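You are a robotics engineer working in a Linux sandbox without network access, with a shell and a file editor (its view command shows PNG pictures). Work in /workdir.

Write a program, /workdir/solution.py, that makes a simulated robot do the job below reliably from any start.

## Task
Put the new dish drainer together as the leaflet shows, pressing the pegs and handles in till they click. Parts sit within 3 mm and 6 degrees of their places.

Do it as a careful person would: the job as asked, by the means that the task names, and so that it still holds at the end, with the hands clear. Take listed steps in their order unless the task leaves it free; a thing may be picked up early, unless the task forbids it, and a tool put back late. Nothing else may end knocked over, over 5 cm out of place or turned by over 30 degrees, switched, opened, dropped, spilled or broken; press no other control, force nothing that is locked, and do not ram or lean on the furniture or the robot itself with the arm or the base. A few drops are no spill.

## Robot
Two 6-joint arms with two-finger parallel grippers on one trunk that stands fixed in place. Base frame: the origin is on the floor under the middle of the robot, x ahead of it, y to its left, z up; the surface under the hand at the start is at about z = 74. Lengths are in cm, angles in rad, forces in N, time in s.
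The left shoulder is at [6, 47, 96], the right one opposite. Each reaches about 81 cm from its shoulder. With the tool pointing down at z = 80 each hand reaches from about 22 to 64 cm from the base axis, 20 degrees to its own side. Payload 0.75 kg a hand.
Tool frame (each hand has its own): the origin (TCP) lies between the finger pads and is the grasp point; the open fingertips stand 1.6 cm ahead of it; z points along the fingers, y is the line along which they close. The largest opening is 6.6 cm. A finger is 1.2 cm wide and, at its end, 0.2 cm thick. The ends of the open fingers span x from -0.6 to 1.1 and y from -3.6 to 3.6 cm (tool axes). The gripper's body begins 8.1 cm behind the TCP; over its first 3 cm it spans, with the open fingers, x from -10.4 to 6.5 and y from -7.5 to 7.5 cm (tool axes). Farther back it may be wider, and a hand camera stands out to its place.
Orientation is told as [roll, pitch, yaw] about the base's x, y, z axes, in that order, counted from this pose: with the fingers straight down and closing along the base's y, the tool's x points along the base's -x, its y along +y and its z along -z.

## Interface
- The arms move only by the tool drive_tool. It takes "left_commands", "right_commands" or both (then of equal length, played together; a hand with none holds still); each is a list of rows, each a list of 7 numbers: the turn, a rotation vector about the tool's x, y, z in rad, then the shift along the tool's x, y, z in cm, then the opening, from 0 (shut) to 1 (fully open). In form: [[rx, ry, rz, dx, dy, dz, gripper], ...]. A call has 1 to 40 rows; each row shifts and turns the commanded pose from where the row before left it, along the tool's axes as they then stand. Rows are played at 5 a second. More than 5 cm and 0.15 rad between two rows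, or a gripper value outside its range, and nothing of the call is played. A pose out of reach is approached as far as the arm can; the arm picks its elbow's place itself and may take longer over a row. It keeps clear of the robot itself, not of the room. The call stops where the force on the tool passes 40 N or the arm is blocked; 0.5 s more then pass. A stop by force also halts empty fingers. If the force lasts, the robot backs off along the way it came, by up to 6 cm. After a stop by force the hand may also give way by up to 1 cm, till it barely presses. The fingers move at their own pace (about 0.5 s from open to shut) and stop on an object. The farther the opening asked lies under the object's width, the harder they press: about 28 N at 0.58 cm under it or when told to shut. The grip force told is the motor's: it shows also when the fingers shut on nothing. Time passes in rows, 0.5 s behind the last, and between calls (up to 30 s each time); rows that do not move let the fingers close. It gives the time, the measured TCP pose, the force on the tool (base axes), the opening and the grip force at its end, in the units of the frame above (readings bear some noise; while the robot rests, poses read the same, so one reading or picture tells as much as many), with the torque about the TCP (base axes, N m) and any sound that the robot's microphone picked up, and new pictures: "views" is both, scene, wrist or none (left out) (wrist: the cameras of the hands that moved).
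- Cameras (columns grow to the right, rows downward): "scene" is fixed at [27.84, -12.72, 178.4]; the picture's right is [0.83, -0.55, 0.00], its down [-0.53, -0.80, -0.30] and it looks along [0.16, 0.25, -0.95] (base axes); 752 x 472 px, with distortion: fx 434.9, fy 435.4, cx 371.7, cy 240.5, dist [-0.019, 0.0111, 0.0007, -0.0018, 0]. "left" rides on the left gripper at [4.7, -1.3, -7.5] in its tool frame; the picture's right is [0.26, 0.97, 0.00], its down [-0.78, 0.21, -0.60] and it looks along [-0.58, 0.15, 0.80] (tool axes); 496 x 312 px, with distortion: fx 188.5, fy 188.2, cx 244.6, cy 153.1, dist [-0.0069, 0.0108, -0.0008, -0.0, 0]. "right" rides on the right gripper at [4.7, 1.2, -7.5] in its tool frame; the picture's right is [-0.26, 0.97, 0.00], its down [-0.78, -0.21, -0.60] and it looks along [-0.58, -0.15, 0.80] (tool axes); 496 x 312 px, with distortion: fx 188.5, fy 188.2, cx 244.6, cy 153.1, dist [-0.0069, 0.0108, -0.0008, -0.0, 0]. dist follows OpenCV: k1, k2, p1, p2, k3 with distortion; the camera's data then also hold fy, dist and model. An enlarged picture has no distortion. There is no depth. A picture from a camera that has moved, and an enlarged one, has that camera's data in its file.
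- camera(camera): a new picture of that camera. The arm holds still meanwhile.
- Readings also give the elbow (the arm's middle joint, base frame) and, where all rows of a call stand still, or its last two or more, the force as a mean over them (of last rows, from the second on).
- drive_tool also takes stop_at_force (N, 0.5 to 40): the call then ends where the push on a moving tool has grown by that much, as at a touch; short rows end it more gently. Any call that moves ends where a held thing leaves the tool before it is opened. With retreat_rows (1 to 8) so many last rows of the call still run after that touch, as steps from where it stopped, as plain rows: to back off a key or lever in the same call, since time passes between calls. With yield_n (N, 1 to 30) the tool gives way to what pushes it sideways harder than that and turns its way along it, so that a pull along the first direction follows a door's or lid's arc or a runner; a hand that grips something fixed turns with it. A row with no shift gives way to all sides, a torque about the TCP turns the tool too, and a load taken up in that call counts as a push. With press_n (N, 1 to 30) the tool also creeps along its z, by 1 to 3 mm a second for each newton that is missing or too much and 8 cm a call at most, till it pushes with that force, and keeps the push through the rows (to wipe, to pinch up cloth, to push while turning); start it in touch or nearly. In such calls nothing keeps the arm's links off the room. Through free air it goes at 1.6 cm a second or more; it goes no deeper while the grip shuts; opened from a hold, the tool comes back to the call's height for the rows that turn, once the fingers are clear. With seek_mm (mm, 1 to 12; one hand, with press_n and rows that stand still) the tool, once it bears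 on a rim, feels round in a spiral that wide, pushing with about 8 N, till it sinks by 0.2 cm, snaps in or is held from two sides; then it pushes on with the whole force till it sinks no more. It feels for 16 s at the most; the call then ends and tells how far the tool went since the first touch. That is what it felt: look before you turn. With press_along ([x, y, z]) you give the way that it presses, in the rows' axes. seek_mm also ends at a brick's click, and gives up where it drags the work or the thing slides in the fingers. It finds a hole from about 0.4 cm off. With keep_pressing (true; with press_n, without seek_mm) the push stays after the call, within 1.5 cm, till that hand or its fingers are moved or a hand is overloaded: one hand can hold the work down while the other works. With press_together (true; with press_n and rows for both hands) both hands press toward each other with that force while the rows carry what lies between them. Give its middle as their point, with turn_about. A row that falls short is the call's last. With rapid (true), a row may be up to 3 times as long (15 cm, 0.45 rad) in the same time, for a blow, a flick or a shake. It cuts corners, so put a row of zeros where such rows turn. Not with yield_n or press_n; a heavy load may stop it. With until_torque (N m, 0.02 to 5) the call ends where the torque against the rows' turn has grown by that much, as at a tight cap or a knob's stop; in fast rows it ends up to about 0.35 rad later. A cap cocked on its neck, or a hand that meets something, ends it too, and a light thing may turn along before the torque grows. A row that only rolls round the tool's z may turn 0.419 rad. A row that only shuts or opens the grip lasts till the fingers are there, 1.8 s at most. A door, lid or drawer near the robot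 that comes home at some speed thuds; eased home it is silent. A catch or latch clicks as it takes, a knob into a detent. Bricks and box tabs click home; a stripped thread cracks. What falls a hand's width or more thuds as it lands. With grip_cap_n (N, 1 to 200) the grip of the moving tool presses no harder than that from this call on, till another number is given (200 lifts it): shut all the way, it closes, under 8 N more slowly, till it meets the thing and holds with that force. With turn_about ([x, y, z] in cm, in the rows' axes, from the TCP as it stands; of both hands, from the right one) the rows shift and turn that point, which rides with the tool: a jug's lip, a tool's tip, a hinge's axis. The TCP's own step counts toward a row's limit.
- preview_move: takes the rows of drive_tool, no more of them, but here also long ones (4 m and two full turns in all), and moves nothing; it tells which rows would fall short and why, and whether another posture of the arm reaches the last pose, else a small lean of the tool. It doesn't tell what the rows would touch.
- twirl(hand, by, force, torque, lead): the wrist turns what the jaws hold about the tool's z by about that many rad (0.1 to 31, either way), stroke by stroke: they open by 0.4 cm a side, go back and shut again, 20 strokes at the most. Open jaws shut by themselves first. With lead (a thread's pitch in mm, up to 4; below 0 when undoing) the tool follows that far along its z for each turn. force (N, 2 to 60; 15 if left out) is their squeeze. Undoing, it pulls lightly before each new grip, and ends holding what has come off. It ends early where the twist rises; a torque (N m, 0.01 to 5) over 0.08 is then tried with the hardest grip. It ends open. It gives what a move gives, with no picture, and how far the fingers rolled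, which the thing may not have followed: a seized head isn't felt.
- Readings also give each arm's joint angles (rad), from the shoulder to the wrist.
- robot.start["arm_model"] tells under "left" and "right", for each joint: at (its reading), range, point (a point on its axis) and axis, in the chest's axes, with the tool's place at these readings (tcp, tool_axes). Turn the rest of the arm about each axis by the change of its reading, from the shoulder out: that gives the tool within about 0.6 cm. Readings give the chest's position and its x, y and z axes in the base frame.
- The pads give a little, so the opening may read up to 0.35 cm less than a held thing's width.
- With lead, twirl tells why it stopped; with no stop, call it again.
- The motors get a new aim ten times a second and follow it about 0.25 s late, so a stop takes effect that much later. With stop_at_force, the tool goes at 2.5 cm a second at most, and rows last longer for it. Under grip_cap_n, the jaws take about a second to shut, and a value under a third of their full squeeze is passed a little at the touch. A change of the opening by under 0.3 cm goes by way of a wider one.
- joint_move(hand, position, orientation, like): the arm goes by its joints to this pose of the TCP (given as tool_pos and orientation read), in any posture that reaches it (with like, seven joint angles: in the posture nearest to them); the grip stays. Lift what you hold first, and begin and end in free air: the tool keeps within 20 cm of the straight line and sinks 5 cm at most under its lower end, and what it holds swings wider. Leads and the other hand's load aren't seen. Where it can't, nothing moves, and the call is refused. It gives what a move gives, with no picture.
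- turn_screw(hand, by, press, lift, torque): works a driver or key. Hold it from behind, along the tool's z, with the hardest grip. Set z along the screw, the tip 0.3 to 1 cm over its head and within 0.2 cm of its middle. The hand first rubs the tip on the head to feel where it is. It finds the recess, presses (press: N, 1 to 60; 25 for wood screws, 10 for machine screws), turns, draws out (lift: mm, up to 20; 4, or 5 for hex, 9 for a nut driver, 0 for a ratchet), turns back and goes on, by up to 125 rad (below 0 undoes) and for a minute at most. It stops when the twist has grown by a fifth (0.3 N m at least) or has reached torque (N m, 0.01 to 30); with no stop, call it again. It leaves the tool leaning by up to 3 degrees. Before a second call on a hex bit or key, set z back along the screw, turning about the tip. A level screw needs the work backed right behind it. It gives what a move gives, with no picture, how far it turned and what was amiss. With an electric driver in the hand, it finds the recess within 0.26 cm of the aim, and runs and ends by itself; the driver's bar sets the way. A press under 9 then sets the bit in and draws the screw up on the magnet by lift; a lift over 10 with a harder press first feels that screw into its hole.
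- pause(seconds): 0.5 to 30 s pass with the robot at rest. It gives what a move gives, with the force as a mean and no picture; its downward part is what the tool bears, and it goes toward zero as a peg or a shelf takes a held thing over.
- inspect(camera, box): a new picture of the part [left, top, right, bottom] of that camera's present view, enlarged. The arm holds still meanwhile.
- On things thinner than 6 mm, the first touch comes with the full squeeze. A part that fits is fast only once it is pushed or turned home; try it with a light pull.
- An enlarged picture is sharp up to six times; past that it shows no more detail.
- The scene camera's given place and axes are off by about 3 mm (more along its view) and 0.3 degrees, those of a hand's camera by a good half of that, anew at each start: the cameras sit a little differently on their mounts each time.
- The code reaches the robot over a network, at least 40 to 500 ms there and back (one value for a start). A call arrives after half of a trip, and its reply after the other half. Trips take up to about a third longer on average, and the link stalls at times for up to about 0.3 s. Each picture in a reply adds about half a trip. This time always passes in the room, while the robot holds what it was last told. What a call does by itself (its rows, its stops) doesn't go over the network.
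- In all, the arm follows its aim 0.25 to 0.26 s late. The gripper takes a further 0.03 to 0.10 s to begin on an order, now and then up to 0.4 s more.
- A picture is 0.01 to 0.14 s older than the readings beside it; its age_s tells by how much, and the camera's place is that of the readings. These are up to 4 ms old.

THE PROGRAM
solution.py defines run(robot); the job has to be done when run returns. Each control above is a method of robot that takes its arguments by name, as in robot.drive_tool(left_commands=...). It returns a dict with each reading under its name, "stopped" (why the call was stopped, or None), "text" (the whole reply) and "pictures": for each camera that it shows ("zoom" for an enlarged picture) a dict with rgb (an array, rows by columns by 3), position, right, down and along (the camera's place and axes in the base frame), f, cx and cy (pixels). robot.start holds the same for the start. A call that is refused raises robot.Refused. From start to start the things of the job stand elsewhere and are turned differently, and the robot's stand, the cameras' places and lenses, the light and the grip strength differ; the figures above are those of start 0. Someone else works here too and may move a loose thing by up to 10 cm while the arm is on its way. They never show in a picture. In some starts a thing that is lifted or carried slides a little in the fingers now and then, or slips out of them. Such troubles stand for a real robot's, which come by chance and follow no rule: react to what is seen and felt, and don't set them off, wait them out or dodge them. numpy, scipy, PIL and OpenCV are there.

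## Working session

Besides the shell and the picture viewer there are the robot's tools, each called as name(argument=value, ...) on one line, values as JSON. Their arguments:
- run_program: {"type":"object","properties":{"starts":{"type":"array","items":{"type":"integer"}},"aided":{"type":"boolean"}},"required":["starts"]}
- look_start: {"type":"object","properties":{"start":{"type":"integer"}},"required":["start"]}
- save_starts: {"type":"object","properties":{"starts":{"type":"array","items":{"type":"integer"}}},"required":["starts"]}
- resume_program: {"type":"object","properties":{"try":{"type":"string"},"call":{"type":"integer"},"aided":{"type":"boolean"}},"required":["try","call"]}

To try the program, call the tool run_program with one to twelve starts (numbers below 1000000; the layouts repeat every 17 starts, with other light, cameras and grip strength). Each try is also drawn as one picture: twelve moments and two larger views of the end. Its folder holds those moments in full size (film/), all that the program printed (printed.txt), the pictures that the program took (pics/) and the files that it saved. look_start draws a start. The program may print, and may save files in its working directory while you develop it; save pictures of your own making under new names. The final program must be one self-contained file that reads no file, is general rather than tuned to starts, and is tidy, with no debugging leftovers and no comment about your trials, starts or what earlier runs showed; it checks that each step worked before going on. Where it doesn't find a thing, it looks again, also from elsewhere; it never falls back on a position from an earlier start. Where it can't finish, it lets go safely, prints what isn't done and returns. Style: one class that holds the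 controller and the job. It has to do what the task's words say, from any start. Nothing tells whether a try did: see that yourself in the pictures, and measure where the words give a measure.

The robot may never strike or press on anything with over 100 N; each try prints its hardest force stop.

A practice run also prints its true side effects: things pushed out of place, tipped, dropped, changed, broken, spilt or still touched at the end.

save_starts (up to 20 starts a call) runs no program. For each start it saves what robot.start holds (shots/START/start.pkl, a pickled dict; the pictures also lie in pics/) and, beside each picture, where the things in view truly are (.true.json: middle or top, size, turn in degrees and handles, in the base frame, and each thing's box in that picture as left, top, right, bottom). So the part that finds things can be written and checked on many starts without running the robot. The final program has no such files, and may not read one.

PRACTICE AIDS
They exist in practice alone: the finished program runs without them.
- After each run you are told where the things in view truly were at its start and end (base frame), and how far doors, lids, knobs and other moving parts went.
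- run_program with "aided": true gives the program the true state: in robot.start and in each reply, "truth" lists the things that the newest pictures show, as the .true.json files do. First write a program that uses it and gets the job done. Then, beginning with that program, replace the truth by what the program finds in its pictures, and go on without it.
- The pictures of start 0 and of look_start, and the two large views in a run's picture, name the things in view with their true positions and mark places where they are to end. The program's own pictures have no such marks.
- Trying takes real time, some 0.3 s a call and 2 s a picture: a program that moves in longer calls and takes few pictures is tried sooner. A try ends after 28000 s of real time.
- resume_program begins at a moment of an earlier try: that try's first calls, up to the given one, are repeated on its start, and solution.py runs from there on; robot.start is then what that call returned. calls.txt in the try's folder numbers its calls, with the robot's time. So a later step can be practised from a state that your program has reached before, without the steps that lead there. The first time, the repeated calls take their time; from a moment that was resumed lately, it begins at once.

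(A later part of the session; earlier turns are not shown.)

```bash
cd /workdir; sed -n 540,830p dev/f_job.py
```

```text
            middle = 0.6 * np.array(SEARCH[max(0, attempt - 1)]) if FEELS[part.kind] == 1 else np.array([0.2 * wrap(attempt, 3), 0])
            self.sight(hand, self.group(host))
            for _ in range(2):
                self.settle(hand, self.aim(part, place, 1.75, middle), part.at[:3, 3], 0.12)
                here = self.seen_offset(hand, part, host, place)
                if math.dist(here[:2], middle) < 0.15 and here[2] > 1.4:
                    break
            self.note("over", attempt, self.offset(part, place), self.truth(part, place))
            if self.feel_in(hand, part, host, place, middle):
                self.note("RESULT", part.kind, attempt)
                return
        raise RuntimeError(f"the {NAMES[part.kind]} does not go in")

    def feel_in(self, hand, part, host, place, middle):
        """Lowers the part and slides it over the socket's rim till it sinks in; tells whether it then stands in the socket."""
        drift, level = np.zeros(2), None
        self.go(hand, self.aim(part, place, 0.8, middle), pace=0.3)
        part.touched = True
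        self.note("down", self.offset(part, place), self.truth(part, place))
        for aside in middle + SEARCH[:FEELS[part.kind]]:
            for _ in range(3):
                sunk = self.bear(hand, 3, self.aim(part, place, 0, aside - drift))
                here = self.offset(part, place)
                self.note("touch", aside, here, self.truth(part, place))
                if sunk < 0.1 or here[2] < 0.7:
                    break
            if part.kind in ARCHES and not part.clicked:
                here = self.seen_offset(hand, part, host, place)
            if not part.clicked and math.hypot(*here[:2]) > 1.5:
                return False
            if level is None:
                level = math.inf if part.kind in CLICKING else max(0.8, here[2] - 0.3)
            if part.clicked or here[2] < level or self.one_end_in(part, here):
                if self.press_home(hand, part, host, place, aside):
                    return True
                here = self.offset(part, place)
                level = here[2] - 0.25
            if np.abs(here[3:5]).max() > 0.1 or math.hypot(*here[:2]) > 0.9:
                return False
            drift = np.clip(drift + 0.5 * (here[:2] - aside), -0.3, 0.3)
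        return False

    def one_end_in(self, part, here):
        """Whether the bar of a part at this offset dips into the socket with one end, while the other lies on the socket's end."""
        return part.kind in ARCHES and 0.3 < here[2] < 1.1 and 0.04 < abs(here[4]) < 0.2 and here[0] * here[4] < 0

    def rock_in(self, hand, part, place, here):
        """Slides such a part till its low end meets the socket's wall and sets it level there; tells where it then lies."""
        side = np.sign(here[4])
        self.bear(hand, 2, lifted(self.tool(hand), 0, place[:2, 0] * (0.55 * side - here[0])))
        self.note("slid", self.offset(part, place), self.truth(part, place))
        self.go(hand, self.aim(part, place, 0.3, (0.45 * side, 0)), pace=0.25)
        self.note("rocked", self.offset(part, place), self.truth(part, place))
        return 0.2 * side, 0

    def press_home(self, hand, part, host, place, aside=(0, 0)):
        """Presses the part down till it clicks or is seen on the socket's floor; tells whether it stands in the socket."""
        clicks, here = part.kind in CLICKING and host == "base", self.offset(part, place)
        part.touched = True
        for force in (6, 9, 12, 15, 18) if clicks else (4, 6, 8):
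            if self.ease(hand, part, place):
                return True
            if self.one_end_in(part, here):
                aside = self.rock_in(hand, part, place, here)
            elif not clicks and here[2] > 0.2:
                self.go(hand, self.aim(part, place, max(-0.1, here[2] - 0.6), aside), pace=0.25)
            self.bear(hand, force, self.aim(part, place, 0, aside))
            self.note("push", force, self.offset(part, place), self.truth(part, place))
            if not part.clicked and (part.kind != "peg" or force > 9):
                here = self.seen_offset(hand, part, host, place)
                astray = here[2] > 0.9 or abs(here[3]) > 0.12 or math.hypot(*here[:2]) > 0.9
                if (not clicks and here[2] < 0.3) or (astray and not self.one_end_in(part, here)):
                    break
        if clicks and not part.clicked and here[2] < 0.2:
            self.tug(hand, part, place)
        return self.ease(hand, part, place) or self.stands_in(part, place)

    def tug(self, hand, part, place):
        """Tries a part that has come down without a sound with a light pull: if its catch has taken, the base comes along."""
        part.clicked = True
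        self.relax(hand)
        self.go(hand, lifted(self.tool(hand), 0.8), pace=0.2)
        steps = grid([0], [0], np.arange(0, 1, 0.1), [0], [0], [0])
        E, score = register(self.wrist_view(hand), self.group("base"), (), place, [0.2, 0.2, 1.0, 0.03, 0.03, 0.02], steps)
        self.note("TUG", part.kind, part.clicked, score, self.offset(part, place), self.offset(part, E @ place), self.truth(part, place))
        part.clicked = part.clicked and score > 0.4 and self.offset(part, E @ place)[2] < 0.3
        self.go(hand, self.aim(part, place, 0), pace=0.2)

    def stands_in(self, part, place):
        """Whether the part is so deep in the socket at this place that it would stand alone."""
        return part.clicked or (np.abs(self.offset(part, place)[:3]) < (1.5, 0.4, 0.75)).all()

    def ease(self, hand, part, place):
        """Sets a part that has clicked upright under a light push; tells whether its catch holds."""
        for _ in range(2):
            if part.clicked:
                self.bear(hand, 3, self.aim(part, place, 0))
                self.note("eased", self.offset(part, place), self.truth(part, place))
        return part.clicked

    def stand(self, hand, part, place):
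        """Lowers the held part till it rests at this place."""
        self.travel(hand, self.aloft(hand, self.aim(part, place, 0)))
        if part.astray:
            self.look_round(hand)
        else:
            self.wrist_view(hand)
        self.go(hand, self.aloft(hand, self.aim(part, place, 0)), self.aim(part, place, 2.5), pace=1.5, learn=0.7)
        self.settle(hand, self.aim(part, place, 1.5), part.at[:3, 3], 0.4)
        self.go(hand, self.aim(part, place, 0.3), pace=0.4)
        self.lower(hand, self.aim(part, place, 0), TABLE_Z + 1)
        self.note("stood", self.offset(part, place))

    def put(self, hand, part, host, place):
        """Puts the held part at this place, in a dish or on the table, and lets go of it."""
        if host:
            self.insert(hand, part, host, place)
            self.let_go(hand, part, host, inverse(self.dishes[host]) @ place)
        else:
            self.stand(hand, part, place)
            T = self.place_of(part)
            self.let_go(hand, part, None, moved(place, step_between(place, T) * [1, 1, 0, 0, 0, 1]))

    def let_go(self, hand, part, host, at):
        """Opens the hand and takes it clear. Fingers that have come from the side go back the same way."""
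        self.relax(hand)
        self.set_opening(hand, GRIP[part.kind][1] + 1.2 if part.astray and not host else self.gape(part, host))
        part.host, part.at, part.astray = host, at, part.astray and not host
        if part.astray:
            self.go(hand, self.tool(hand) @ pose((0, 0, -2.5 - GRIP[part.kind][1] / 2)), pace=0.4)
        self.rise(hand)

    def sits(self, hand, part):
        """Looks whether the part that was let go stands in its socket as it should; if not, notes how it stands."""
        place, T = self.dishes["base"] @ part.goal, self.tool(hand)
        self.go(hand, lifted(T, 0, -STAND_BACK * T[:2, 2]), pace=1.6, learn=0.5)
        view, things, top = self.sight(hand, self.group("base")), [(part.kind, place, 1.15)], place @ pose(GRIP[part.kind][0] * UP)
        E, score = register(view, things, (), place, LEANING[0], steps_in(place, LEANING[1]))
        raised, raised_score = register(view, things, (), top, RAISED[0], steps_in(place, RAISED[1]))
        found = (raised if raised_score > score + 0.15 else E) @ place
        self.note("CHECK", part.kind, score, step_between(np.eye(4), inverse(place) @ found), raised_score, self.truth(part, place), view=view)
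        part.sure = (max(score, raised_score) > 0.3 and found[2, 3] - place[2, 3] < 0.35 and tilt_of(found) < (0.05 if part.kind == "peg" else 0.07)
                     and (part.clicked or part.kind not in CLICKING))
        part.at = part.goal if part.sure else inverse(self.dishes["base"]) @ found
        return part.sure

    def grasp_costs(self, hand, part, tools, opening):
        return self.effort(hand, tools, CARRY) + crowding(tools, opening, balls_of(self.standing(part)))

    def choose(self, part, places):
        """The cheapest way to take the part to the place given for each hand: its cost, the hand, the grasp and its style."""
        (poses, styles), options = GRASPS[part.kind], []
        for hand, place in places.items():
            picks = self.grasp_costs(hand, part, self.place_of(part) @ poses, self.gape(part, part.host))
            totals = styles + part.tried[hand][:len(styles)] + picks.min(1) + self.grasp_costs(hand, part, place @ poses, GRIP[part.kind][3]).min(1)
            style = np.argmin(totals)
            options.append((totals[style], hand, poses[style, np.argmin(picks[style])], style))
        return min(options, key=lambda option: option[0])

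    def best_turn(self, hand, part, place):
        """The cost of bringing the held part to the place, and the turn of the place that suits the hand best."""
        places = place @ SYMMETRIES[part.kind]
        costs = self.grasp_costs(hand, part, places @ inverse(part.at), GRIP[part.kind][3])
        return costs.min(), places[np.argmin(costs)]

    def fit(self, seat, part):
        """Fetches this part, or any of the right kind, and seats it."""
        places = dict.fromkeys(SHOULDER, self.dishes["base"] @ seat_pose(seat))
        parts = [part] if part else [p for p in self.parts if p.kind == seat[0] and p.host in HOLDERS]
        cost, hand, G, style, part = min([(*self.choose(p, places), p) for p in parts], key=lambda option: option[0])
        self.note("FIT", seat, hand, cost, tilt_of(G @ TOOL_DOWN))
        if cost > 12:
            raise RuntimeError(f"the {NAMES[part.kind]} cannot be taken to its seat")
        part.seat = seat
        part.tried[hand][style] += 0.7
        self.grasp(hand, part, G)
        self.deliver(hand, part)

    def proper_places(self, part):
        """The dishes, and the places in them, where the part belongs: its seat, if it has been given one that is still free, and its holder."""
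        seats = [("base", seat_pose(part.seat))] if part.seat and part.seat not in self.filled else []
        return [(host, self.dishes[host] @ at) for host, at in seats + [part.home] if host]

    def deliver(self, hand, part):
        """Seats the held part. Where the seat is out of reach or has failed twice, the part goes back to its holder, or else onto free ground."""
        part.rounds += 1
        for host, place in self.proper_places(part):
            cost, place = self.best_turn(hand, part, place)
            if part.usual and cost < 14 and part.rounds <= (2 if host == "base" else 4):
                self.note("DELIVER", part.kind, host, cost)
                part.goal = inverse(self.dishes[host]) @ place if host == "base" else None
                self.put(hand, part, host, place)
                if host == "base":
                    self.troubles = self.drags = 0
                    self.confirm(part)
                return
        self.set_down(hand, part)

    def confirm(self, part):
        """Makes sure that a part on the base sits right. If not, it is pressed home where it stands, or by turns set in anew."""
        hand, place = part.hand, self.dishes["base"] @ part.goal
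        while not self.sits(hand, part) and part.repairs < REPAIRS:
            part.repairs += 1
            self.grasp(hand, part, part.grasp)
            high = self.offset(part, place)[2] > 0.35 and not part.clicked
            if (high and part.repairs % 2 == 0) or (not self.press_home(hand, part, "base", place) and high):
                self.insert(hand, part, "base", place)
            self.let_go(hand, part, "base", part.goal)

    def revisit(self, part):
        """Comes back to a part on the base that is not known to sit right."""
        place = self.dishes["base"] @ part.goal
        part.repairs += 1
        cost, part.hand, part.grasp, _ = self.choose(part, dict.fromkeys(SHOULDER, place))
        self.note("REVISIT", part.kind, part.hand, cost)
        if self.effort(part.hand, np.array([place @ part.grasp]), CARRY)[0] < 12:
            self.rise(part.hand)
            self.arms[part.hand].opening = self.gape(part, "base")
            self.hover(part.hand, place @ part.grasp, self.group("base"))
            self.confirm(part)

    def room(self, part, bases):
        """Two maps: how much level ground there is for the part round each cell, with the base at all these poses, and that ground's height."""
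        rims = np.min([gaps_to(self.dishes[tray], (14.5, 11.5), 1.8) for tray in HOLDERS], axis=0)
        gaps = [np.abs(rims) - 0.3 * (rims < 0)] + [gaps - 1.5 * (rims > 0) for gaps in [self.bare_table] + [gaps_to(T, (17, 11.5), 1.65) for T in bases]]
        gaps += [gaps_to(self.dishes[tray] @ flat(x, y, 0), HOLDER[kind][:2], 0) for tray in HOLDERS for kind, x, y in HOLDERS[tray]]
        gaps += [far_from(middle_of(kind, T)) - (2 if kind != "cup" and tilt_of(T) < 0.2 else 5) for kind, T in self.standing(part)]
        return np.min(gaps, axis=0), TABLE_Z + FLOOR_Z * (rims < 0)

    def set_aside(self, cup, course):
        """Stands a cup on free ground, on the table or in a tray, out of the way of the drags to come."""
        drags = [(T, move.hold[0]) for move in course for T in move.path]
        room, floor = self.room(cup, [self.dishes["base"]] + [T for T, _ in drags])
        room = np.min([room] + [far_from((T @ G)[:3, 3]) - 9 for T, G in drags], axis=0)
        options = []
        for hand in SHOULDER:
            far = far_from(SHOULDER[hand])
            worth = np.minimum(room, 6.5) - 0.02 * np.abs(far - 38) - 9 * ((far > 60) | (far < 26) | (np.abs(MAP_Y) > 56))
            x, y, _ = peaks(worth[None], 1, 0)[0]
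            place = flat(x, y, at_cells(floor, np.array([x, y])), yaw_of(self.dishes["peg_tray"]))
            cost, _, G, _ = self.choose(cup, {hand: place})
            options.append((cost + 3 * max(0, 4.5 - worth.max()) ** 2, hand, G, place))
        cost, hand, G, place = min(options, key=lambda option: option[0])
        self.note("ASIDE", hand, cost, cup.at[:2, 3], place[:2, 3])
        if cost > 12:
            raise RuntimeError("there is no room to set a cup aside")
        cup.seat = None
        self.grasp(hand, cup, G)
        self.put(hand, cup, None, self.best_turn(hand, cup, place)[1])

    def drag(self, hand, hold, path):
        """Slides the base along the path."""
        G, width, _ = hold
        arm = self.arms[hand]
        self.come_over(hand, self.dishes["base"] @ G, self.group("base"), width + 1.35, 3.6)
        self.settle(hand, lifted(self.dishes["base"] @ G, 2.4), within=0.25)
        self.settle(hand, self.dishes["base"] @ G)
        try:
            found = self.set_opening(hand, 0)
            self.note("hold", found, width, self.state[hand + "_grip_force"])
            if abs(found - width) > 0.45:
                raise RuntimeError("the fingers missed the base")
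            tools = [lifted(T @ G, 0.1) for T in path[1:]]
            self.go(hand, *tools, pace=0.9)
            for _ in range(2):
                miss = step_between(self.tool(hand), tools[-1]) * [1, 1, 0, 0, 0, 1]
                self.note("dragged", miss, self.state[hand + "_opening"], self.truth(None, None))
                if not 0.6 < math.hypot(*miss[:2]) + 15 * abs(miss[5]) < 4:
                    break
                self.drive(hand, [moved(arm.aim, miss * k / 3) for k in (1, 2, 3, 3, 3)])
        finally:
            self.relax(hand)
            T = self.tool(hand) @ inverse(G)
            self.dishes["base"] = flat(*T[:2, 3], TABLE_Z, yaw_of(T))
            self.set_opening(hand, width + 1.0)
            self.rise(hand)

    # ------------------------------------------------------------ fallen parts

    def handling(self, hand, part, tools):
        """What it costs the hand to take up or to put down a fallen part in each of these poses."""
        heights = np.max([(2 - 2 * self.open_ground) * (self.open_ground < 0)]
                         + [2.0 * (gaps_to(T, SHAPES[name].edges[:, :2].max(0), 1.6) < 0.5) for name, T in self.dishes.items()], axis=0)
        costs = 0.5 * (1 - tools[..., 2, 2].clip(None, 0) ** 2) + NEVER * (tools[..., 2, 2] > -0.38)
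        for cost_of in (lambda T: grounding(T, GRIP[part.kind][2], TABLE_Z + heights),
                        lambda T: np.maximum(self.effort(hand, T, 0), self.effort(hand, T, CARRY + 2)),
                        lambda T: crowding(T, GRIP[part.kind][2], balls_of(self.standing(part)))):
            able = costs < 5
            if able.any():
                costs[able] += cost_of(tools[able])
        return np.where(costs < 5, costs, NEVER)
```

```bash
cd /workdir; cat dev/a_geom.py; cat dev/b_model.py; cat dev/x12.py; cat dev/w2.py; cat dev/ed.py
```

```text
import math
import re
from types import SimpleNamespace

import cv2
import numpy as np
from scipy.sparse import csr_matrix
from scipy.sparse.csgraph import dijkstra
from scipy.spatial.transform import Rotation

# ---------------------------------------------------------------- rigid motions

UP = np.array([0.0, 0.0, 1.0])
TOOL_DOWN = np.diag([-1.0, 1.0, -1.0, 1.0])


def pose(place=(0, 0, 0), turn=(0, 0, 0)):
    """4 x 4 pose from a place and a rotation vector."""
    T = np.eye(4)
    T[:3, :3] = cv2.Rodrigues(np.asarray(turn, float))[0]
    T[:3, 3] = place
    return T


def flat(x, y, z, yaw=0.0):
    return pose((x, y, z), (0, 0, yaw))


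def inverse(T):
    out = np.eye(4)
    out[:3, :3] = T[:3, :3].T
    out[:3, 3] = -T[:3, :3].T @ T[:3, 3]
    return out


def carry(T, points):
    return np.asarray(points, float) @ T[:3, :3].T + T[:3, 3]


def turn_of(T):
    return Rotation.from_matrix(T[:3, :3]).as_rotvec()


def yaw_of(T):
    return math.atan2(T[1, 0], T[0, 0])


def tilt_of(T):
    return math.acos(min(1.0, max(-1.0, T[2, 2])))


def wrap(angle, period=2 * math.pi):
    return (angle + period / 2) % period - period / 2


def unit(v):
    return v / np.maximum(np.linalg.norm(v, axis=-1, keepdims=True), 1e-9)


def moved(T, step):
    """T, or each of an array of poses, shifted by step[:3] and turned about its own origin by step[3:], in the outer axes."""
    out = T.copy()
    out[..., :3, :3] = pose(turn=step[3:])[:3, :3] @ T[..., :3, :3]
    out[..., :3, 3] += step[:3]
    return out


def step_between(A, B):
    """The step with which moved() takes A to B."""
    return np.r_[B[:3, 3] - A[:3, 3], turn_of(B @ inverse(A))]


def steps_in(frame, steps):
    """Steps along the frame's axes, told in the outer ones."""
    return (steps.reshape(-1, 3) @ frame[:3, :3].T).reshape(-1, 6)


def lifted(T, height, aside=(0, 0)):
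    out = T.copy()
    out[..., :3, 3] += [*aside, height]
    return out


# ---------------------------------------------------------------- shapes

# An edge is sought in one of these picture channels.
LIGHT, RED, TEAL, GLOW, PALE, WARM = range(6)
# Shades of faces, darkest first; only their order counts.
WALL, TOP, FLOOR, BRIM = 1, 2, 3, 4


def ring(hx, hy, radius, spacing):
    """Points and outward normals round a rounded rectangle of these half sizes."""
    points, normals = [], []
    for k in range(4):
        along, out = (hx, hy) if k % 2 else (hy, hx)
        n = np.array([math.cos(k * math.pi / 2), math.sin(k * math.pi / 2)])
        t = np.array([-n[1], n[0]])
        half = along - radius
        if half > 0.05:
            count = max(2, round(2 * half / spacing))
            for s in (np.arange(count) + 0.5) / count * 2 - 1:
                points.append(out * n + s * half * t)
                normals.append(n)
        if radius > 0.05:
            count = max(4, round(radius * math.pi / 2 / spacing))
            for a in (np.arange(count) + 0.5) / count * math.pi / 2:
                m = math.cos(a) * n + math.sin(a) * t
                points.append((out - radius) * n + half * t + radius * m)
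                normals.append(m)
    pad = np.zeros((len(points), 1))
    return np.hstack([points, pad]), np.hstack([normals, pad])


def swept(size, profile, at=(0, 0), outline=None, crease=LIGHT, spacing=0.4):
    """Edge samples of a cross-section swept round a rounded rectangle.

    profile: corners (inset, height, shade of the face that follows), from the outside inward.
    The first and the last one only give the direction of the faces beside them.
    A row of the result: point, tangent, two face normals, the two ways off the edge along these
    faces, their shades, convex or not, channel of the outline (-1: by shade), channel of the crease.
    """
    rows = []
    for before, (inset, z, shade), after in zip(profile, profile[1:], profile[2:]):
        points, n = ring(size[0] - inset, size[1] - inset, max(size[2] - inset, 0), spacing)
        a = unit(np.array([inset - before[0], z - before[1]]))
        b = unit(np.array([after[0] - inset, after[1] - z]))
        tags = [before[2], shade, a[0] * b[1] < a[1] * b[0], -1 if outline is None else outline, crease]
        rows.append(np.hstack([points + [at[0], at[1], z], np.cross(UP, n),
                               a[1] * n + a[0] * UP, b[1] * n + b[0] * UP,
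                               a[0] * n - a[1] * UP, b[1] * UP - b[0] * n, np.tile(tags, (len(n), 1))]))
    return np.vstack(rows)


def rod(path, radius, channel, spacing=0.25):
    """Samples along a round rod: centre, tangent, radius, channel of its outline."""
    path = np.asarray(path, float)
    run = np.r_[0, np.cumsum(np.linalg.norm(np.diff(path, axis=0), axis=1))]
    marks = np.concatenate([np.linspace(a, b, max(1, round((b - a) / spacing)), endpoint=False) for a, b in zip(run, run[1:])] + [run[-1:]])
    centres = np.column_stack([np.interp(marks, run, path[:, k]) for k in range(3)])
    radii = np.interp(marks, run[[0, -1]], np.broadcast_to(radius, 2))
    return np.column_stack([centres, unit(np.gradient(centres, axis=0)), radii, np.full(len(marks), channel)])


def block(hx, hy, radius, low, high):
    """Corners of a convex upright block."""
    rim = ring(hx, hy, max(radius, 0.06), 50)[0]
    return np.vstack([rim + low * UP, rim + high * UP])


def walls(size, thick, high, at=(0, 0)):
    """The four walls round a rectangle as boxes (low corner, high corner)."""
    hx, hy = size[:2]
    spans = [(-hx, -hy, thick - hx, hy), (hx - thick, -hy, hx, hy), (-hx, -hy, hx, thick - hy), (-hx, hy - thick, hx, hy)]
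    return [[x0 + at[0], y0 + at[1], 0, x1 + at[0], y1 + at[1], high] for x0, y0, x1, y1 in spans]


def shape(edges, rods=(), blocks=(), boxes=()):
    """edges and rods show in pictures, blocks and boxes hide what lies behind them, balls are kept clear of."""
    edges, rods = np.vstack(edges), np.vstack([np.zeros((0, 8)), *rods])
    high = edges[edges[:, 2] > 5, :3][::3]
    balls = np.vstack([rods[::2, [0, 1, 2, 6]], np.column_stack([high, np.zeros(len(high))])])
    return SimpleNamespace(edges=edges, rods=rods, blocks=list(blocks), boxes=np.reshape(boxes, (-1, 6)), balls=balls)


def dish_shape(size, high, sockets):
    """A shallow dish with a rim, and with bevelled sockets (place, half sizes) on its floor."""
    rim = [(0, 0, TOP), (0, high, BRIM), (RIM, high, TOP), (RIM, FLOOR_Z, FLOOR)]
    profile = [(-1, FLOOR_Z, FLOOR), (0, FLOOR_Z, WALL), (0, MOUTH_Z, TOP), (0.21, MOUTH_Z, TOP),
               (0.38, MOUTH_Z - 0.17, WALL), (0.38, FLOOR_Z, FLOOR), (0.5, FLOOR_Z, FLOOR)]
    edges, boxes = [swept(size, rim, outline=LIGHT)], walls(size, RIM, high)
    for at, half in sockets:
        edges.append(swept(half, profile, at, spacing=0.2 if half[2] else 0.4))
        if not half[2]:
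            boxes += walls(half, 0.38, MOUTH_Z - 0.17, at)
    return shape(edges, boxes=boxes)


def arch(spread, shoulder, height, radius, bend, channel):
    """The bent rod of a hoop or a handle. It runs along x and stands on a bar, under whose middle the origin lies."""
    start, corner = np.array([spread, 0, BAR_Z]), np.array([shoulder, 0, height - radius])
    a, b = corner + bend * unit(start - corner), corner - [bend, 0, 0]
    half = [start] + [(1 - s) ** 2 * a + 2 * s * (1 - s) * corner + s * s * b for s in np.linspace(0, 1, 19)]
    return rod(half + [p * [-1, 1, 1] for p in half[::-1]], radius, channel)


def hoop_shape(height, bend, channel):
    bar = swept((5.2, 0.6, 0), [(0.4, 0, TOP), (0, 0, TOP), (0, BAR_Z, TOP), (0.4, BAR_Z, TOP)], outline=channel, spacing=0.25)
    return shape([bar], [arch(4.58, 2.8, height, 0.35, bend, channel)], [block(5.2, 0.6, 0, 0, BAR_Z)])


def handle_shape():
    """The hand sees a handle end-on, so the ends of its bar are sampled most densely."""
    profile = [(0.4, 0, WALL), (0, 0, WALL), (0, BAR_Z, TOP), (0.4, BAR_Z, TOP)]
    bar = np.vstack([swept((4.0, 0.63, 0), profile[k:k + 3], outline=channel, spacing=0.08) for k, channel in enumerate((WARM, LIGHT))])
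    bar = bar[(np.abs(bar[:, 0]) > 3.1) | (np.arange(len(bar)) % 2 == 0)]
    return shape([bar], [arch(3.3, 3.3, 6.38, 0.49, 1.42, PALE)], [block(4.0, 0.63, 0, 0, BAR_Z)])


def peg_shape():
    collar = swept((0.88,) * 3, [(0.4, 1.25, TOP), (0, 1.25, TOP), (0, 1.74, TOP), (0.2, 2.0, TOP)], outline=PALE, spacing=0.12)
    cap = swept((0.6,) * 3, [(0, 5, TOP), (0, 9.1, TOP), (0.08, 9.27, TOP), (0.25, 9.35, TOP), (0.55, 9.35, TOP)], outline=PALE, spacing=0.15)
    return shape([collar, cap], [rod([(0, 0, 2.2), (0, 0, 8.9)], (0.68, 0.6), PALE)],
                 [block(0.88, 0.88, 0.88, 1.25, 1.74), block(0.5, 0.5, 0.5, 0, 1.25)])


def cup_shape():
    profile = [(0.4, 0, WALL), (0.15, 0, WALL), (0, 0.15, WALL), (0, 9.47, TOP), (0.25, 9.47, WALL), (0.25, 5, WALL)]
    corners = [rod([(x, y, 0.3), (x, y, 9.3)], 0.6, RED) for x in (-2, 2) for y in (-2, 2)]
    return shape([swept((2.6, 2.6, 0.6), profile, outline=RED, crease=GLOW, spacing=0.25)], corners, [block(2.6, 2.6, 0.6, 0.1, 9.5)])


def fingers_shape():
    """The outline of the wide open fingers near their tips as the hand's camera sees it, in the tool's axes."""
    lines = [((1.32, 4.73, -1.0), (0.79, 3.59, 1.65), (1, 0.3, 0.5), 14), ((0.79, 3.3, 1.65), (-0.15, 3.3, 1.65), (0, 0, 1), 6),
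             ((-0.15, 3.3, 1.65), (-1.83, 3.75, -3.0), (-1, 0, 0.3), 20)]
    rows = []
    for *vectors, count in lines:
        for a, b, out in np.array([vectors, vectors]) * [[[1, 1, 1]], [[1, -1, 1]]]:
            rows += [np.r_[a + s * (b - a), unit(b - a), -UP, -UP, out, out, 1, 0, 0, -1, GLOW] for s in np.linspace(0.1, 0.9, count)]
    return shape([np.array(rows)])


TABLE_Z, FLOOR_Z, MOUTH_Z, BAR_Z, RIM = 74.0, 0.4, 1.6, 1.42, 0.27
QUARTER = math.pi / 2

# Where the parts go, in the leaflet's order: kind, place on the base (x toward the cups) and turn.
SEATS = ([("tall", -11.8 + 2.9 * k, 4.2, QUARTER) for k in range(3)] + [("low", -11.8 + 2.9 * k, 4.2, QUARTER) for k in range(3, 6)]
         + [("cup", 9.5, y, 0) for y in (0.2, 7.2)] + [("handle", x, 0, QUARTER) for x in (-15.2, 15.2)]
         + [("peg", x, -7.2, 0) for x in (-10.8, -3.6, 3.6, 10.8)])
SOCKET = dict(tall=(1.0, 5.6, 0), low=(1.0, 5.6, 0), cup=(3.01, 3.01, 0), handle=(1.0, 4.4, 0), peg=(0.95, 0.95, 0.95))

# Where the packing trays hold them.
HOLDERS = dict(hoop_tray=[("tall" if (x > 0) == (y != 0) else "low", x, y) for x in (-7, 7) for y in (-7, 0, 7)],
               peg_tray=[("handle", 6, y) for y in (-2, -8)] + [("peg", -10.5, y) for y in (-7.5, -2.5, 2.5, 7.5)])
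HOLDER = dict(tall=(5.68, 1.06, 0), low=(5.68, 1.06, 0), handle=(4.47, 1.06, 0), peg=(0.94, 0.94, 0.94))

SHAPES = dict(base=dish_shape((17, 11.5, 1.65), 2.22, [((x, y), SOCKET[kind]) for kind, x, y, _ in SEATS]),
              tall=hoop_shape(9.28, 1.05, RED), low=hoop_shape(6.5, 1.0, TEAL), handle=handle_shape(), peg=peg_shape(), cup=cup_shape(), fingers=fingers_shape(),
              **{tray: dish_shape((14.5, 11.5, 1.8), 1.3, [((x, y), HOLDER[kind]) for kind, x, y in held]) for tray, held in HOLDERS.items()})


RNG = [None]; ARM = {}; DROPPED = set(); CHANCE = dict(tall=0.13, low=0.17, cup=0.45, handle=0.3, peg=0.3); ONCE = [False]
_shut = DrainerJob.shut_on
def shut_on(self, hand, part, P, G):
    from_base = part.host == 'base'
    _shut(self, hand, part, P, G); ARM.pop(hand, None)
    if not part.astray and not from_base and (part.kind if ONCE[0] else id(part)) not in DROPPED and RNG[0].random() < CHANCE[part.kind] and self.state['time'] < 1550:
        ARM[hand] = int(RNG[0].integers(6, 50))
DrainerJob.shut_on = shut_on
_drive = DrainerJob.drive
def drive(self, hand, aims):
    part = self.held(hand)
    if hand in ARM and part and not part.touched:
        if len(aims) > ARM[hand] or (ARM[hand] < 40 and aims[-1][2, 3] - self.read(hand)[2, 3] < -4):
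            n = ARM.pop(hand); n = max(1, n % len(aims)); DROPPED.add(part.kind if ONCE[0] else id(part))
            _drive(self, hand, aims[:n]); self.note('DROP', part.kind, self.place_of(part)[:3, 3])
            self.set_opening(hand, GRIP[part.kind][1] + 0.25); self.set_opening(hand, 0)
            aims = aims[n:]
        else: ARM[hand] -= len(aims)
    return _drive(self, hand, aims)
DrainerJob.drive = drive
def pack(v): return dict(png=cv2.imencode('.png', v.rgb.astype(np.uint8))[1], T=v.T.copy(), f=v.f, centre=v.centre, hidden=np.packbits(v.hidden))
def keep(**k): pickle.dump(k, SHOTS); SHOTS.flush()
_n1 = DrainerJob.note
def note(self, *a, view=None, **k):
    if a[0] in ('sightings', 'FOUND', 'stray'):
        keep(tag=a[0], view=pack(view), zoom=pack(LAST_ZOOM[0]) if a[0] == 'FOUND' else None, truth=TRUTH[0], dishes=dict(self.dishes), edge=self.edge, parts=[(p.kind, p.host, p.at, p.astray) for p in self.parts], args=a[1:],
             back=self.backdrop and a[0] == 'sightings' and (self.backdrop.channels[:3].astype(np.float16), self.backdrop.table, self.backdrop.warp))
    _n1(self, *a, view=view, **k)
DrainerJob.note = note
LAST_ZOOM = [None]
_sz = DrainerJob.scene_zoom
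def scene_zoom(self, *a):
    LAST_ZOOM[0] = _sz(self, *a); return LAST_ZOOM[0]
DrainerJob.scene_zoom = scene_zoom
_wb = DrainerJob.ways_back
def ways_back(self, part):
    keep(tag='ways', dishes=dict(self.dishes), edge=self.edge, parts=[{k: v for k, v in vars(p).items()} for p in self.parts], k=[p is part for p in self.parts].index(True), open_ground=self.open_ground.astype(np.float16), bare_table=self.bare_table.astype(np.float16), skews={h: a.skew for h, a in self.arms.items()})
    return _wb(self, part)
DrainerJob.ways_back = ways_back
_adv = DrainerJob.advance
def advance(self):
    if self.state['time'] > 1950:
        self.troubles = 99; self.note('TIMECAP'); return
    _adv(self)
DrainerJob.advance = advance
def run(robot):
    global SHOTS
    SHOTS = open('shots.pkl', 'wb')
    RNG[0] = rng = np.random.default_rng(int(abs(robot.start['right_tool_pos'][0]) * 1000))
    if ONCE[0]: SEATS[:] = [SEATS[k] for k in (rng.integers(0, 3), rng.integers(3, 6), rng.integers(6, 8), rng.integers(8, 10), rng.integers(10, 14))]
    DrainerJob(robot).run()
import sys,os,pickle,time,glob
os.chdir('/tmp'); exec(open('/workdir/solution.py').read())
def shots(d):
    f=open(d+'/shots.pkl','rb'); S=[]
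    try:
        while 1: S.append(pickle.load(f))
    except Exception: return S
class Stop(Exception): pass
def mock(s):
    j=DrainerJob.__new__(DrainerJob); j.dishes=s['dishes']; j.edge=s['edge']; j.open_ground=s['open_ground'].astype(float); j.bare_table=s['bare_table'].astype(float)
    j.arms={h:SimpleNamespace(skew=s['skews'][h]) for h in SHOULDER}; j.parts=[SimpleNamespace(**p) for p in s['parts']]
    for p in j.parts: p.tried={h:np.zeros(len(PINCHES[p.kind][1])) for h in SHOULDER}; p.rescues=0
    j.out=None
    def note(*a,**k):
        if a[0]=='RESCUE': j.out=a[1:]; raise Stop
    j.note=note
    return j,j.parts[s['k']]
def plan(j,p):
    try: DrainerJob.rescue(j,p)
    except Stop: return j.out
DrainerJob.ways_back=_wb
def V(s):
    T=s['T']; v=make_view(dict(rgb=cv2.imdecode(s['png'],1),right=T[:3,0],down=T[:3,1],along=T[:3,2],position=T[:3,3],f=s['f'],cx=s['centre'][0],cy=s['centre'][1]))
    v.hidden=np.unpackbits(s['hidden'])[:v.hidden.size].reshape(v.hidden.shape); return v
if __name__=='__main__':
  for d in sorted(glob.glob('/workdir/runs/'+sys.argv[1])):
    for s in shots(d):
        if s['tag']=='ways' and s['parts'][s['k']]['host'] is None:
            j,p=mock(s); p.at=lifted(p.at,max(0,TABLE_Z-lowest(p.kind,p.at))); t0=time.time()
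            print(d[-3:],p.kind,middle_of(p.kind,p.at),round(math.degrees(tilt_of(p.at))),plan(j,p),'%.1fs'%(time.time()-t0),flush=True)
def sub(f,a,b,n=1):
    s=open(f).read(); assert s.count(a)>=1,(f,a); assert n!=1 or s.count(a)==1,(f,a,s.count(a)); open(f,'w').write(s.replace(a,b))
def between(f,a,b,new):
    s=open(f).read(); i=s.index(a); j=s.index(b,i) if b else len(s); open(f,'w').write(s[:i]+new+s[j:])
```

```bash
cd /workdir; cat dev/e_zz_stray.py; cat dev/g_dev.py; cat dev/final.py; cat dev/mk.sh
```

```text
# ---------------------------------------------------------------- parts that have fallen

# The channel in which each kind stands out from what it may lie on, and by how much at least.
STANDS_OUT = dict(tall=(RED, 0.2), cup=(RED, 0.2), low=(TEAL, 0.12), handle=(LIGHT, 0.12), peg=(LIGHT, 0.12))
# The corners of the fingers' roots, of the camera and of the gripper's body, in the tool's axes.
CORNERS = np.vstack([grid([-2.5, 3], [-6, 6], [-4.1]), grid([6.7], [-3.4, 3.4], [-6.4]), grid([-10.4, 6.5], span(7.5, 3.75), [-8.1, -12])])


def resting(kind, tilt):
    """The pose in which a part, tipped by so much, rests on a level frame with its middle over the origin."""
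    T = pose(turn=(tilt, 0, 0))
    return lifted(T, -lowest(kind, T), -T[:2, 2] * TALL[kind] / 2)


def middle_of(kind, T):
    return carry(T, TALL[kind] / 2 * UP)


def levelled(kind, T):
    """The pose turned about the part's middle till the axis that is nearest to it stands upright, if little is missing."""
    if kind == "peg":
        T = T @ flat(0, 0, 0, math.atan2(T[2, 1], T[2, 0]))
    axis = T[:3, np.argmax(np.abs(T[2, :3]))]
    turn = np.cross(axis, UP) * np.sign(axis[2])
    return pose(middle_of(kind, T), turn * (np.linalg.norm(turn) < 0.2)) @ pose(-middle_of(kind, T)) @ T


def right_way_round(view, T):
    """A cup's pose, turned end for end if the view shows a closed end where its mouth should be, or the reverse."""
    eye = carry(inverse(T), view.T[:3, 3])
    end = TALL["cup"] * UP * (eye[2] > 0)
    rim, inside = (project(view, carry(T, ring(half, half, 0.5, 0.1)[0] + end))[0] for half in (2.47, 1.5))
    if unit(eye - end)[2] * np.sign(eye[2]) < 0.25 or lookup(view.hidden, np.vstack([rim, inside]), 1).any():
        return T
    hollow = np.percentile(lookup(view.channels[GLOW], rim), 70) - np.percentile(lookup(view.channels[GLOW], inside), 20) > 0.45
    return T if hollow == (eye[2] > 0) else T @ pose(TALL["cup"] * UP, (math.pi, 0, 0))


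def table_to_pixels(view):
    """The homography from x and y on the table to the view."""
    return np.array([[view.f, 0, view.centre[0]], [0, view.f, view.centre[1]], [0, 0, 1]]) @ (inverse(view.T) @ pose(TABLE_Z * UP))[:3, [0, 1, 3]]


def under(view, pixel, z):
    """The point at this height that the view shows at this pixel."""
    ray = view.T[:3, :3] @ np.r_[(pixel - view.centre) / view.f, 1]
    return view.T[:3, 3] + ray * (z - view.T[2, 3]) / ray[2]


def covered(view, things, margin):
    return np.any([np.zeros_like(view.hidden)] + [grown(silhouette(view, kind, T), margin) for kind, T in things], axis=0)


def backdrop(view, parts, base, earlier, edge):
    """The scene without these parts (kind, pose): the base as this view shows it, all else as the earlier backdrop has it."""
    channels, table, fresh = np.array(view.channels), np.zeros_like(view.hidden), np.zeros_like(view.hidden)
    channels[:, covered(view, parts, 2)] = np.median(channels, axis=(1, 2))[:, None]
    paint_hull(table, project(view, grid([edge - 5, edge + 50], [-62, 62], [TABLE_Z]))[0])
    paint_hull(fresh, project(view, carry(base, block(18, 12.5, 1.65, 0, 2.2)))[0])
    return SimpleNamespace(channels=np.where(fresh, channels, earlier.channels) if earlier else channels, table=table, warp=table_to_pixels(view))


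def newcomers(view, back, kind, known):
    """The few largest patches that have this kind's colour, unlike the backdrop, and belong to none of the known things (kind, pose)."""
    (channel, least), masks = STANDS_OUT[kind], colours(view)
    earlier, table = (cv2.warpPerspective(image, table_to_pixels(view) @ np.linalg.inv(back.warp), view.hidden.shape[::-1])
                      for image in (back.channels[channel], back.table))
    rise = cv2.GaussianBlur(view.channels[channel] - earlier, (0, 0), 0.7)
    new = table & (1 - view.hidden) & (rise - np.median(rise[table > 0]) > least) & ~(masks.wood | masks.tray | covered(view, known, 1))
    count, labels = cv2.connectedComponents(grown(new, 2))
    sizes = np.bincount(labels[new > 0], minlength=count)
    return [new & (labels == k) for k in np.argsort(-sizes)[:3] if sizes[k] > 25]


def unlike(kind, poses, count):
    """The first few of a part's poses that do not look nearly the same."""
    kept = []
    for T in poses:
        steps = [step_between(T, other @ turn) for other in kept for turn in SYMMETRIES[kind]]
        if len(kept) < count and all(np.linalg.norm(step * [0.1, 0.1, 0.05, 1, 1, 1]) > 0.33 for step in steps):
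            kept.append(T)
    return kept


def stray_guesses(view, patch, kind):
    """Poses in which a part would cover this patch of pixels, the likeliest first."""
    centre, found = np.argwhere(patch).mean(0)[::-1], []
    scale = view.f / np.linalg.norm(under(view, centre, TABLE_Z) - view.T[:3, 3])
    size, play = round(14 * scale), round(2.5 * scale)
    seen = cv2.getRectSubPix(patch, (size + 2 * play,) * 2, tuple(centre))
    for tilt, yaw in grid(np.arange(0, 1.9, 0.26), np.arange(0, 2 * math.pi, 0.2)):
        T = flat(0, 0, TABLE_Z + FLOOR_Z, yaw) @ resting(kind, tilt)
        z = middle_of(kind, T)[2]
        cover = cv2.getRectSubPix(silhouette(view, kind, lifted(T, 0, under(view, centre, z)[:2])), (size, size), tuple(centre))
        _, common, _, at = cv2.minMaxLoc(cv2.matchTemplate(seen, cover, cv2.TM_CCORR))
        found.append((common / (cover.sum() + patch.sum() - common), lifted(T, 0, under(view, centre + at - play, z)[:2])))
    return unlike(kind, [T for share, T in sorted(found, key=lambda guess: -guess[0]) if share > 0.25], 10)


def fit_stray(view, kind, T, known, eye, spread, steps=()):
    """Lays a part on a view. spread and steps tell how it may be off, in axes whose z points from the part to the eye."""
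    frame = pose(middle_of(kind, T))
    frame[:3, :3] = Rotation.align_vectors([eye - frame[:3, 3]], [UP])[0].as_matrix()
    E, score = register(view, [(kind, T, -1)], [(*thing, -1) for thing in known], frame, spread, steps_in(frame, np.array(steps)), 3)
    return E @ T, score


def sightings(view, back, kind, known):
    """The poses in which the view may show a part of this kind beside the known things, the likeliest first."""
    found = []
    for patch in newcomers(view, back, kind, known):
        for guess in stray_guesses(view, patch, kind):
            T, score = fit_stray(view, kind, guess, known, view.T[:3, 3], [0.4, 0.4, 0.5, 0.15, 0.15, 0.15])
            cover = silhouette(view, kind, T)
            found.append((score * (cover & patch).sum() / (cover | patch).sum(), T))
    return unlike(kind, [T for worth, T in sorted(found, key=lambda fit: -fit[0]) if worth > 0.1], 6)


def pinches(kind):
    """The usual grasps, followed by styles for a part that lies or leans: across a leg, the top or the shaft, from its side."""
    rods, (poses, styles), leans = SHAPES[kind].rods, GRASPS[kind], [-0.45, 0, 0.3, 0.48, 0.64]
    if kind in ARCHES:
        ways = [(rods[np.argmax(rods[:, 2] > TALL[kind] - 2.7)], np.add.outer([0, math.pi], span(0.35, 0.35)).ravel(), leans),
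                (rods[len(rods) // 2], [-0.4, 0, 0.4, 0.8, 1.2], [0])]
    else:
        ways = [(np.r_[height * UP, UP], [0], tilts) for height, tilts in ((GRIP[kind][0], leans[1:] + [0.8]), (5.5, leans + [0.8]), (3, [-0.8, -0.45, 0]))]
    for rod_sample, rolls, tilts in ways:
        frame = pose(rod_sample[:3])
        frame[:3, :3] = np.column_stack([rod_sample[3:6], np.cross((0, 1, 0), rod_sample[3:6]), (0, 1, 0)])
        for roll, lean, flip in grid(rolls, tilts, [0, math.pi]):
            G = frame @ pose(turn=(roll, 0, 0)) @ pose(turn=(0, -lean, 0)) @ flat(0, 0, 0, flip) @ pose(-PINCH)
            poses, styles = np.vstack([poses, [SYMMETRIES[kind] @ G]]), np.r_[styles, 0.5 + 0.5 * abs(math.sin(roll))]
    return poses, styles


PINCHES = {kind: pinches(kind) for kind in GRIP}


def grounding(tools, opening, heights):
    """For each of the tool's poses, a cost for the hand's coming near these heights. Its fingertips may feel the table."""
    tips = grid([-0.35, 0.85], [-opening / 2, opening / 2], [1.6])
    corners = np.swapaxes(tools[..., :3, :3] @ CORNERS.T + tools[..., :3, 3:], -1, -2)
    sunk = TABLE_Z - (tools[..., 2, :3] @ tips.T + tools[..., 2, 3:]).min(-1)
    return squeeze((corners[..., 2] - at_cells(heights, corners)).min(-1)) + (sunk.clip(0) / 0.75) ** 4
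import pickle
np.set_printoptions(precision=2, suppress=True, linewidth=200)
LOG = open("log.txt", "w"); VIEWS = []
NCALL = [0]; DUMP = [None]; TRUTH = [None]
def _note(self, *a, view=None, reply=None):
    if reply is not None:
        NCALL[0] += 1
        if reply.get('truth'): TRUTH[0] = reply['truth']
        if 'zoom' in reply.get('pictures', {}) and 'heard' not in reply['text']: return
        odd = [l for l in reply['text'].split('\n') if not l.startswith(('time', 'left_', 'right_', 'chest', 'left joints', 'right joints', 'stops so far')) and l.strip()]
        if odd: print('   TEXT', NCALL[0], ' / '.join(odd)[:300], file=LOG, flush=True)
        return
    def f(x):
        if isinstance(x, np.ndarray) and x.shape == (6,): return "[%.2f %.2f %.2f | %.1f %.1f %.1f]" % (*x[:3], *np.degrees(x[3:]))
        if isinstance(x, float): return "%.2f" % x
        if isinstance(x, tuple): return "(" + " ".join(map(f, x)) + ")"
        return str(x)
    tag = ""
    if view is not None:
        tag = "#%d" % len(VIEWS); VIEWS.append(1)
        raw = view.rgb.astype(np.uint8)[:, :, ::-1]
        im = cv2.resize(raw, None, fx=2, fy=2, interpolation=cv2.INTER_LINEAR)
        for px, n, way, w in view.drawn:
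            for p, nn, aa, b in zip(px, n, way, w):
                q = (p + 0.5) * 2 - 0.5; t = nn[::-1] * [1, -1] * 1.2
                cv2.line(im, tuple(np.rint((q - t) * 8).astype(int)), tuple(np.rint((q + t) * 8).astype(int)), (0, 255, 0) if b > 0.2 and abs(aa) < 1.2 else (255, 0, 255), 1, cv2.LINE_AA, 3)
        cv2.putText(im, tag + " " + str(a[0]), (5, im.shape[0] - 8), 0, 0.8, (0, 255, 255), 2)
        cv2.imwrite("v%03d.jpg" % (len(VIEWS) - 1), im)
    print("%.0f/%d" % (self.state["time"], NCALL[0]), *map(f, a), tag, file=LOG, flush=True)
DrainerJob.note = _note
_mv = make_view
def make_view(p):
    v = _mv(p); v.drawn = []; return v
_reg = register
def register(view, *a, **k):
    n = len(view.fits); T0 = view.T.copy(); out = _reg(view, *a, **k)
    for rows, E in view.fits[n:]:
        if len(rows): view.drawn.append(match_edges(view, rows, E, 2.5))
    return out
KIND = {'drainer base': 'base', 'tall plate hoop': 'tall', 'low plate hoop': 'low', 'cutlery cup': 'cup', 'tumbler peg': 'peg', 'drainer handle': 'handle'}
def true_things(truth):
    return [(KIND[t['name']], flat(*t['centre'][:2], t['foot_top_z'][0], np.radians(t['yaw'] + (90 if KIND[t['name']] in ('tall', 'low', 'handle') else 0)))) for t in truth if t['name'] in KIND]
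def true_survey(job):
    W = true_things(job.robot.camera(camera='scene')['truth'])
    job.dishes['base'] = [T for k, T in W if k == 'base'][0]
    H = [T for k, T in W if k in ('tall', 'low')]; P = [T for k, T in W if k == 'peg']; G = [T for k, T in W if k == 'handle']
    job.dishes['hoop_tray'] = flat(*np.mean([T[:2, 3] for T in H], 0), 74, wrap(yaw_of(H[0]), np.pi))
    job.dishes['peg_tray'] = flat(*np.mean([T[:2, 3] for T in P], 0), 74, wrap(yaw_of(G[0]), np.pi)) @ pose((10.5, 0, 0))
    for p, T in zip(job.parts[-2:], [T for k, T in W if k == 'cup']): p.at = T
def _truth(self, part, place):
    tr = self.state.get('truth')
    if isinstance(place, str):
        tr = self.robot.camera(camera='scene').get('truth') or []
        return 'TRUE ' + ' '.join('%s t%.0f' % (t['centre'], t['tilt']) for t in tr if KIND.get(t['name']) == place)
    if not tr: return ''
    out = ''
    b = [t for t in tr if t['name'] == 'drainer base']
    if b:
        self._tb = flat(*b[0]['centre'][:2], 74, np.radians(b[0]['yaw']))
    if part is not None:
        S = getattr(self, '_tb', self.dishes['base']) @ inverse(self.dishes['base']) @ place
        c = [t for t in tr if KIND.get(t['name']) == part.kind]
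        if c:
            t = min(c, key=lambda t: np.linalg.norm(np.array(t['centre'][:2]) - S[:2, 3]))
            out = 'TRUE d %s z %.1f yaw %.0f tilt %s' % ((np.array(t['centre'][:2]) - S[:2, 3]) @ S[:2, :2], t['centre'][2] - t['size'][2] / 2 - 74.4, np.degrees(wrap(np.radians(t['yaw']) - yaw_of(S), np.pi / 2)), t['tilt'])
    if part is not None and c and b: dump('eval', kind=part.kind, place=place, read=self.read(part.hand), base=self.dishes['base'], tb=self._tb, t=t, est=self.offset(part, place), held=part.host in SHOULDER)
    if b: out += ' base %s %s' % (b[0]['centre'][:2], b[0]['yaw'])
    return out
DrainerJob.truth = _truth
def _verdict(self):
    tr = self.robot.camera(camera='scene').get('truth')
    if not tr: return ''
    b = [t for t in tr if t['name'] == 'drainer base'][0]; B = flat(*b['centre'][:2], 74, np.radians(b['yaw'])); bad = []
    for seat in SEATS:
        S = B @ seat_pose(seat); c = [t for t in tr if KIND.get(t['name']) == seat[0]]
        if not c: bad.append(seat); continue
        t = min(c, key=lambda t: np.linalg.norm(np.array(t['centre'][:2]) - S[:2, 3]))
        d = np.linalg.norm(np.array(t['centre'][:2]) - S[:2, 3]); z = t['centre'][2] - t['size'][2] / 2 - 74.4
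        if d > 0.35 or z > 0.3 or t['tilt'] > 4: bad.append((seat[0], round(d, 2), round(z, 2), t['tilt']))
    return 'VERDICT ' + (str(bad) if bad else 'ok')
DrainerJob.verdict = _verdict

def dump(ev, **k):
    if DUMP[0]: pickle.dump(dict(ev=ev, call=NCALL[0], **k), DUMP[0]); DUMP[0].flush()
_look = DrainerJob.look
def look(self, camera, box=None):
    v = _look(self, camera, box)
    if DUMP[0] and camera != 'scene':
        a = self.arms[camera]; p = self.held(camera)
        dump('view', hand=camera, png=cv2.imencode('.webp', v.rgb.astype(np.uint8), [cv2.IMWRITE_WEBP_QUALITY, 101])[1], T=v.T.copy(), f=v.f, centre=v.centre, told=a.told_mount, mount=a.mount, skew=a.skew.copy(),
             opening=self.state[camera + '_opening'], part=p and dict(kind=p.kind, at=p.at, gripped=p.gripped, touched=p.touched), truth=TRUTH[0])
    return v
DrainerJob.look = look
_orient = DrainerJob.orient
def orient(self, hand, view, things, wide):
    dump('orient', things=things, wide=wide); return _orient(self, hand, view, things, wide)
DrainerJob.orient = orient
_n0 = DrainerJob.note
def note(self, *a, **k):
    if a[0]: dump('note', tag=a[0], args=[x for x in a[1:] if isinstance(x, (str, float, int, np.ndarray))], reads={h: self.read(h) for h in SHOULDER})
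    _n0(self, *a, **k)
DrainerJob.note = note
_grasp = DrainerJob.grasp
def grasp(self, hand, part, G):
    dump('grasp', hand=hand, kind=part.kind, P=self.place_of(part), G=G, host=part.host); return _grasp(self, hand, part, G)
DrainerJob.grasp = grasp
import re,os
HERE=os.path.dirname(os.path.abspath(__file__))
s=''.join(open(os.path.join(HERE,n)).read() for n in 'a_geom.py b_model.py c_vision.py d_arm.py e_survey.py e_zplan.py e_zz_stray.py f_job.py'.split())
s=''.join(l for l in s.splitlines(True) if not l.strip().startswith(('self.note(','view.fits.append')))
s=s.replace('fits=[], ','')
assert 'self.note' not in s and 'truth' not in s and 'verdict' not in s
open('/workdir/solution.py','w').write(s); compile(s,'s','exec'); print(len(s.splitlines()),'lines')
cd /workdir; python dev/build.py a_geom.py b_model.py c_vision.py d_arm.py $(ls dev | grep '^e_.*py$') f_job.py g_dev.py $1 && python -c "import ast;ast.parse(open('solution.py').read())"; date
```

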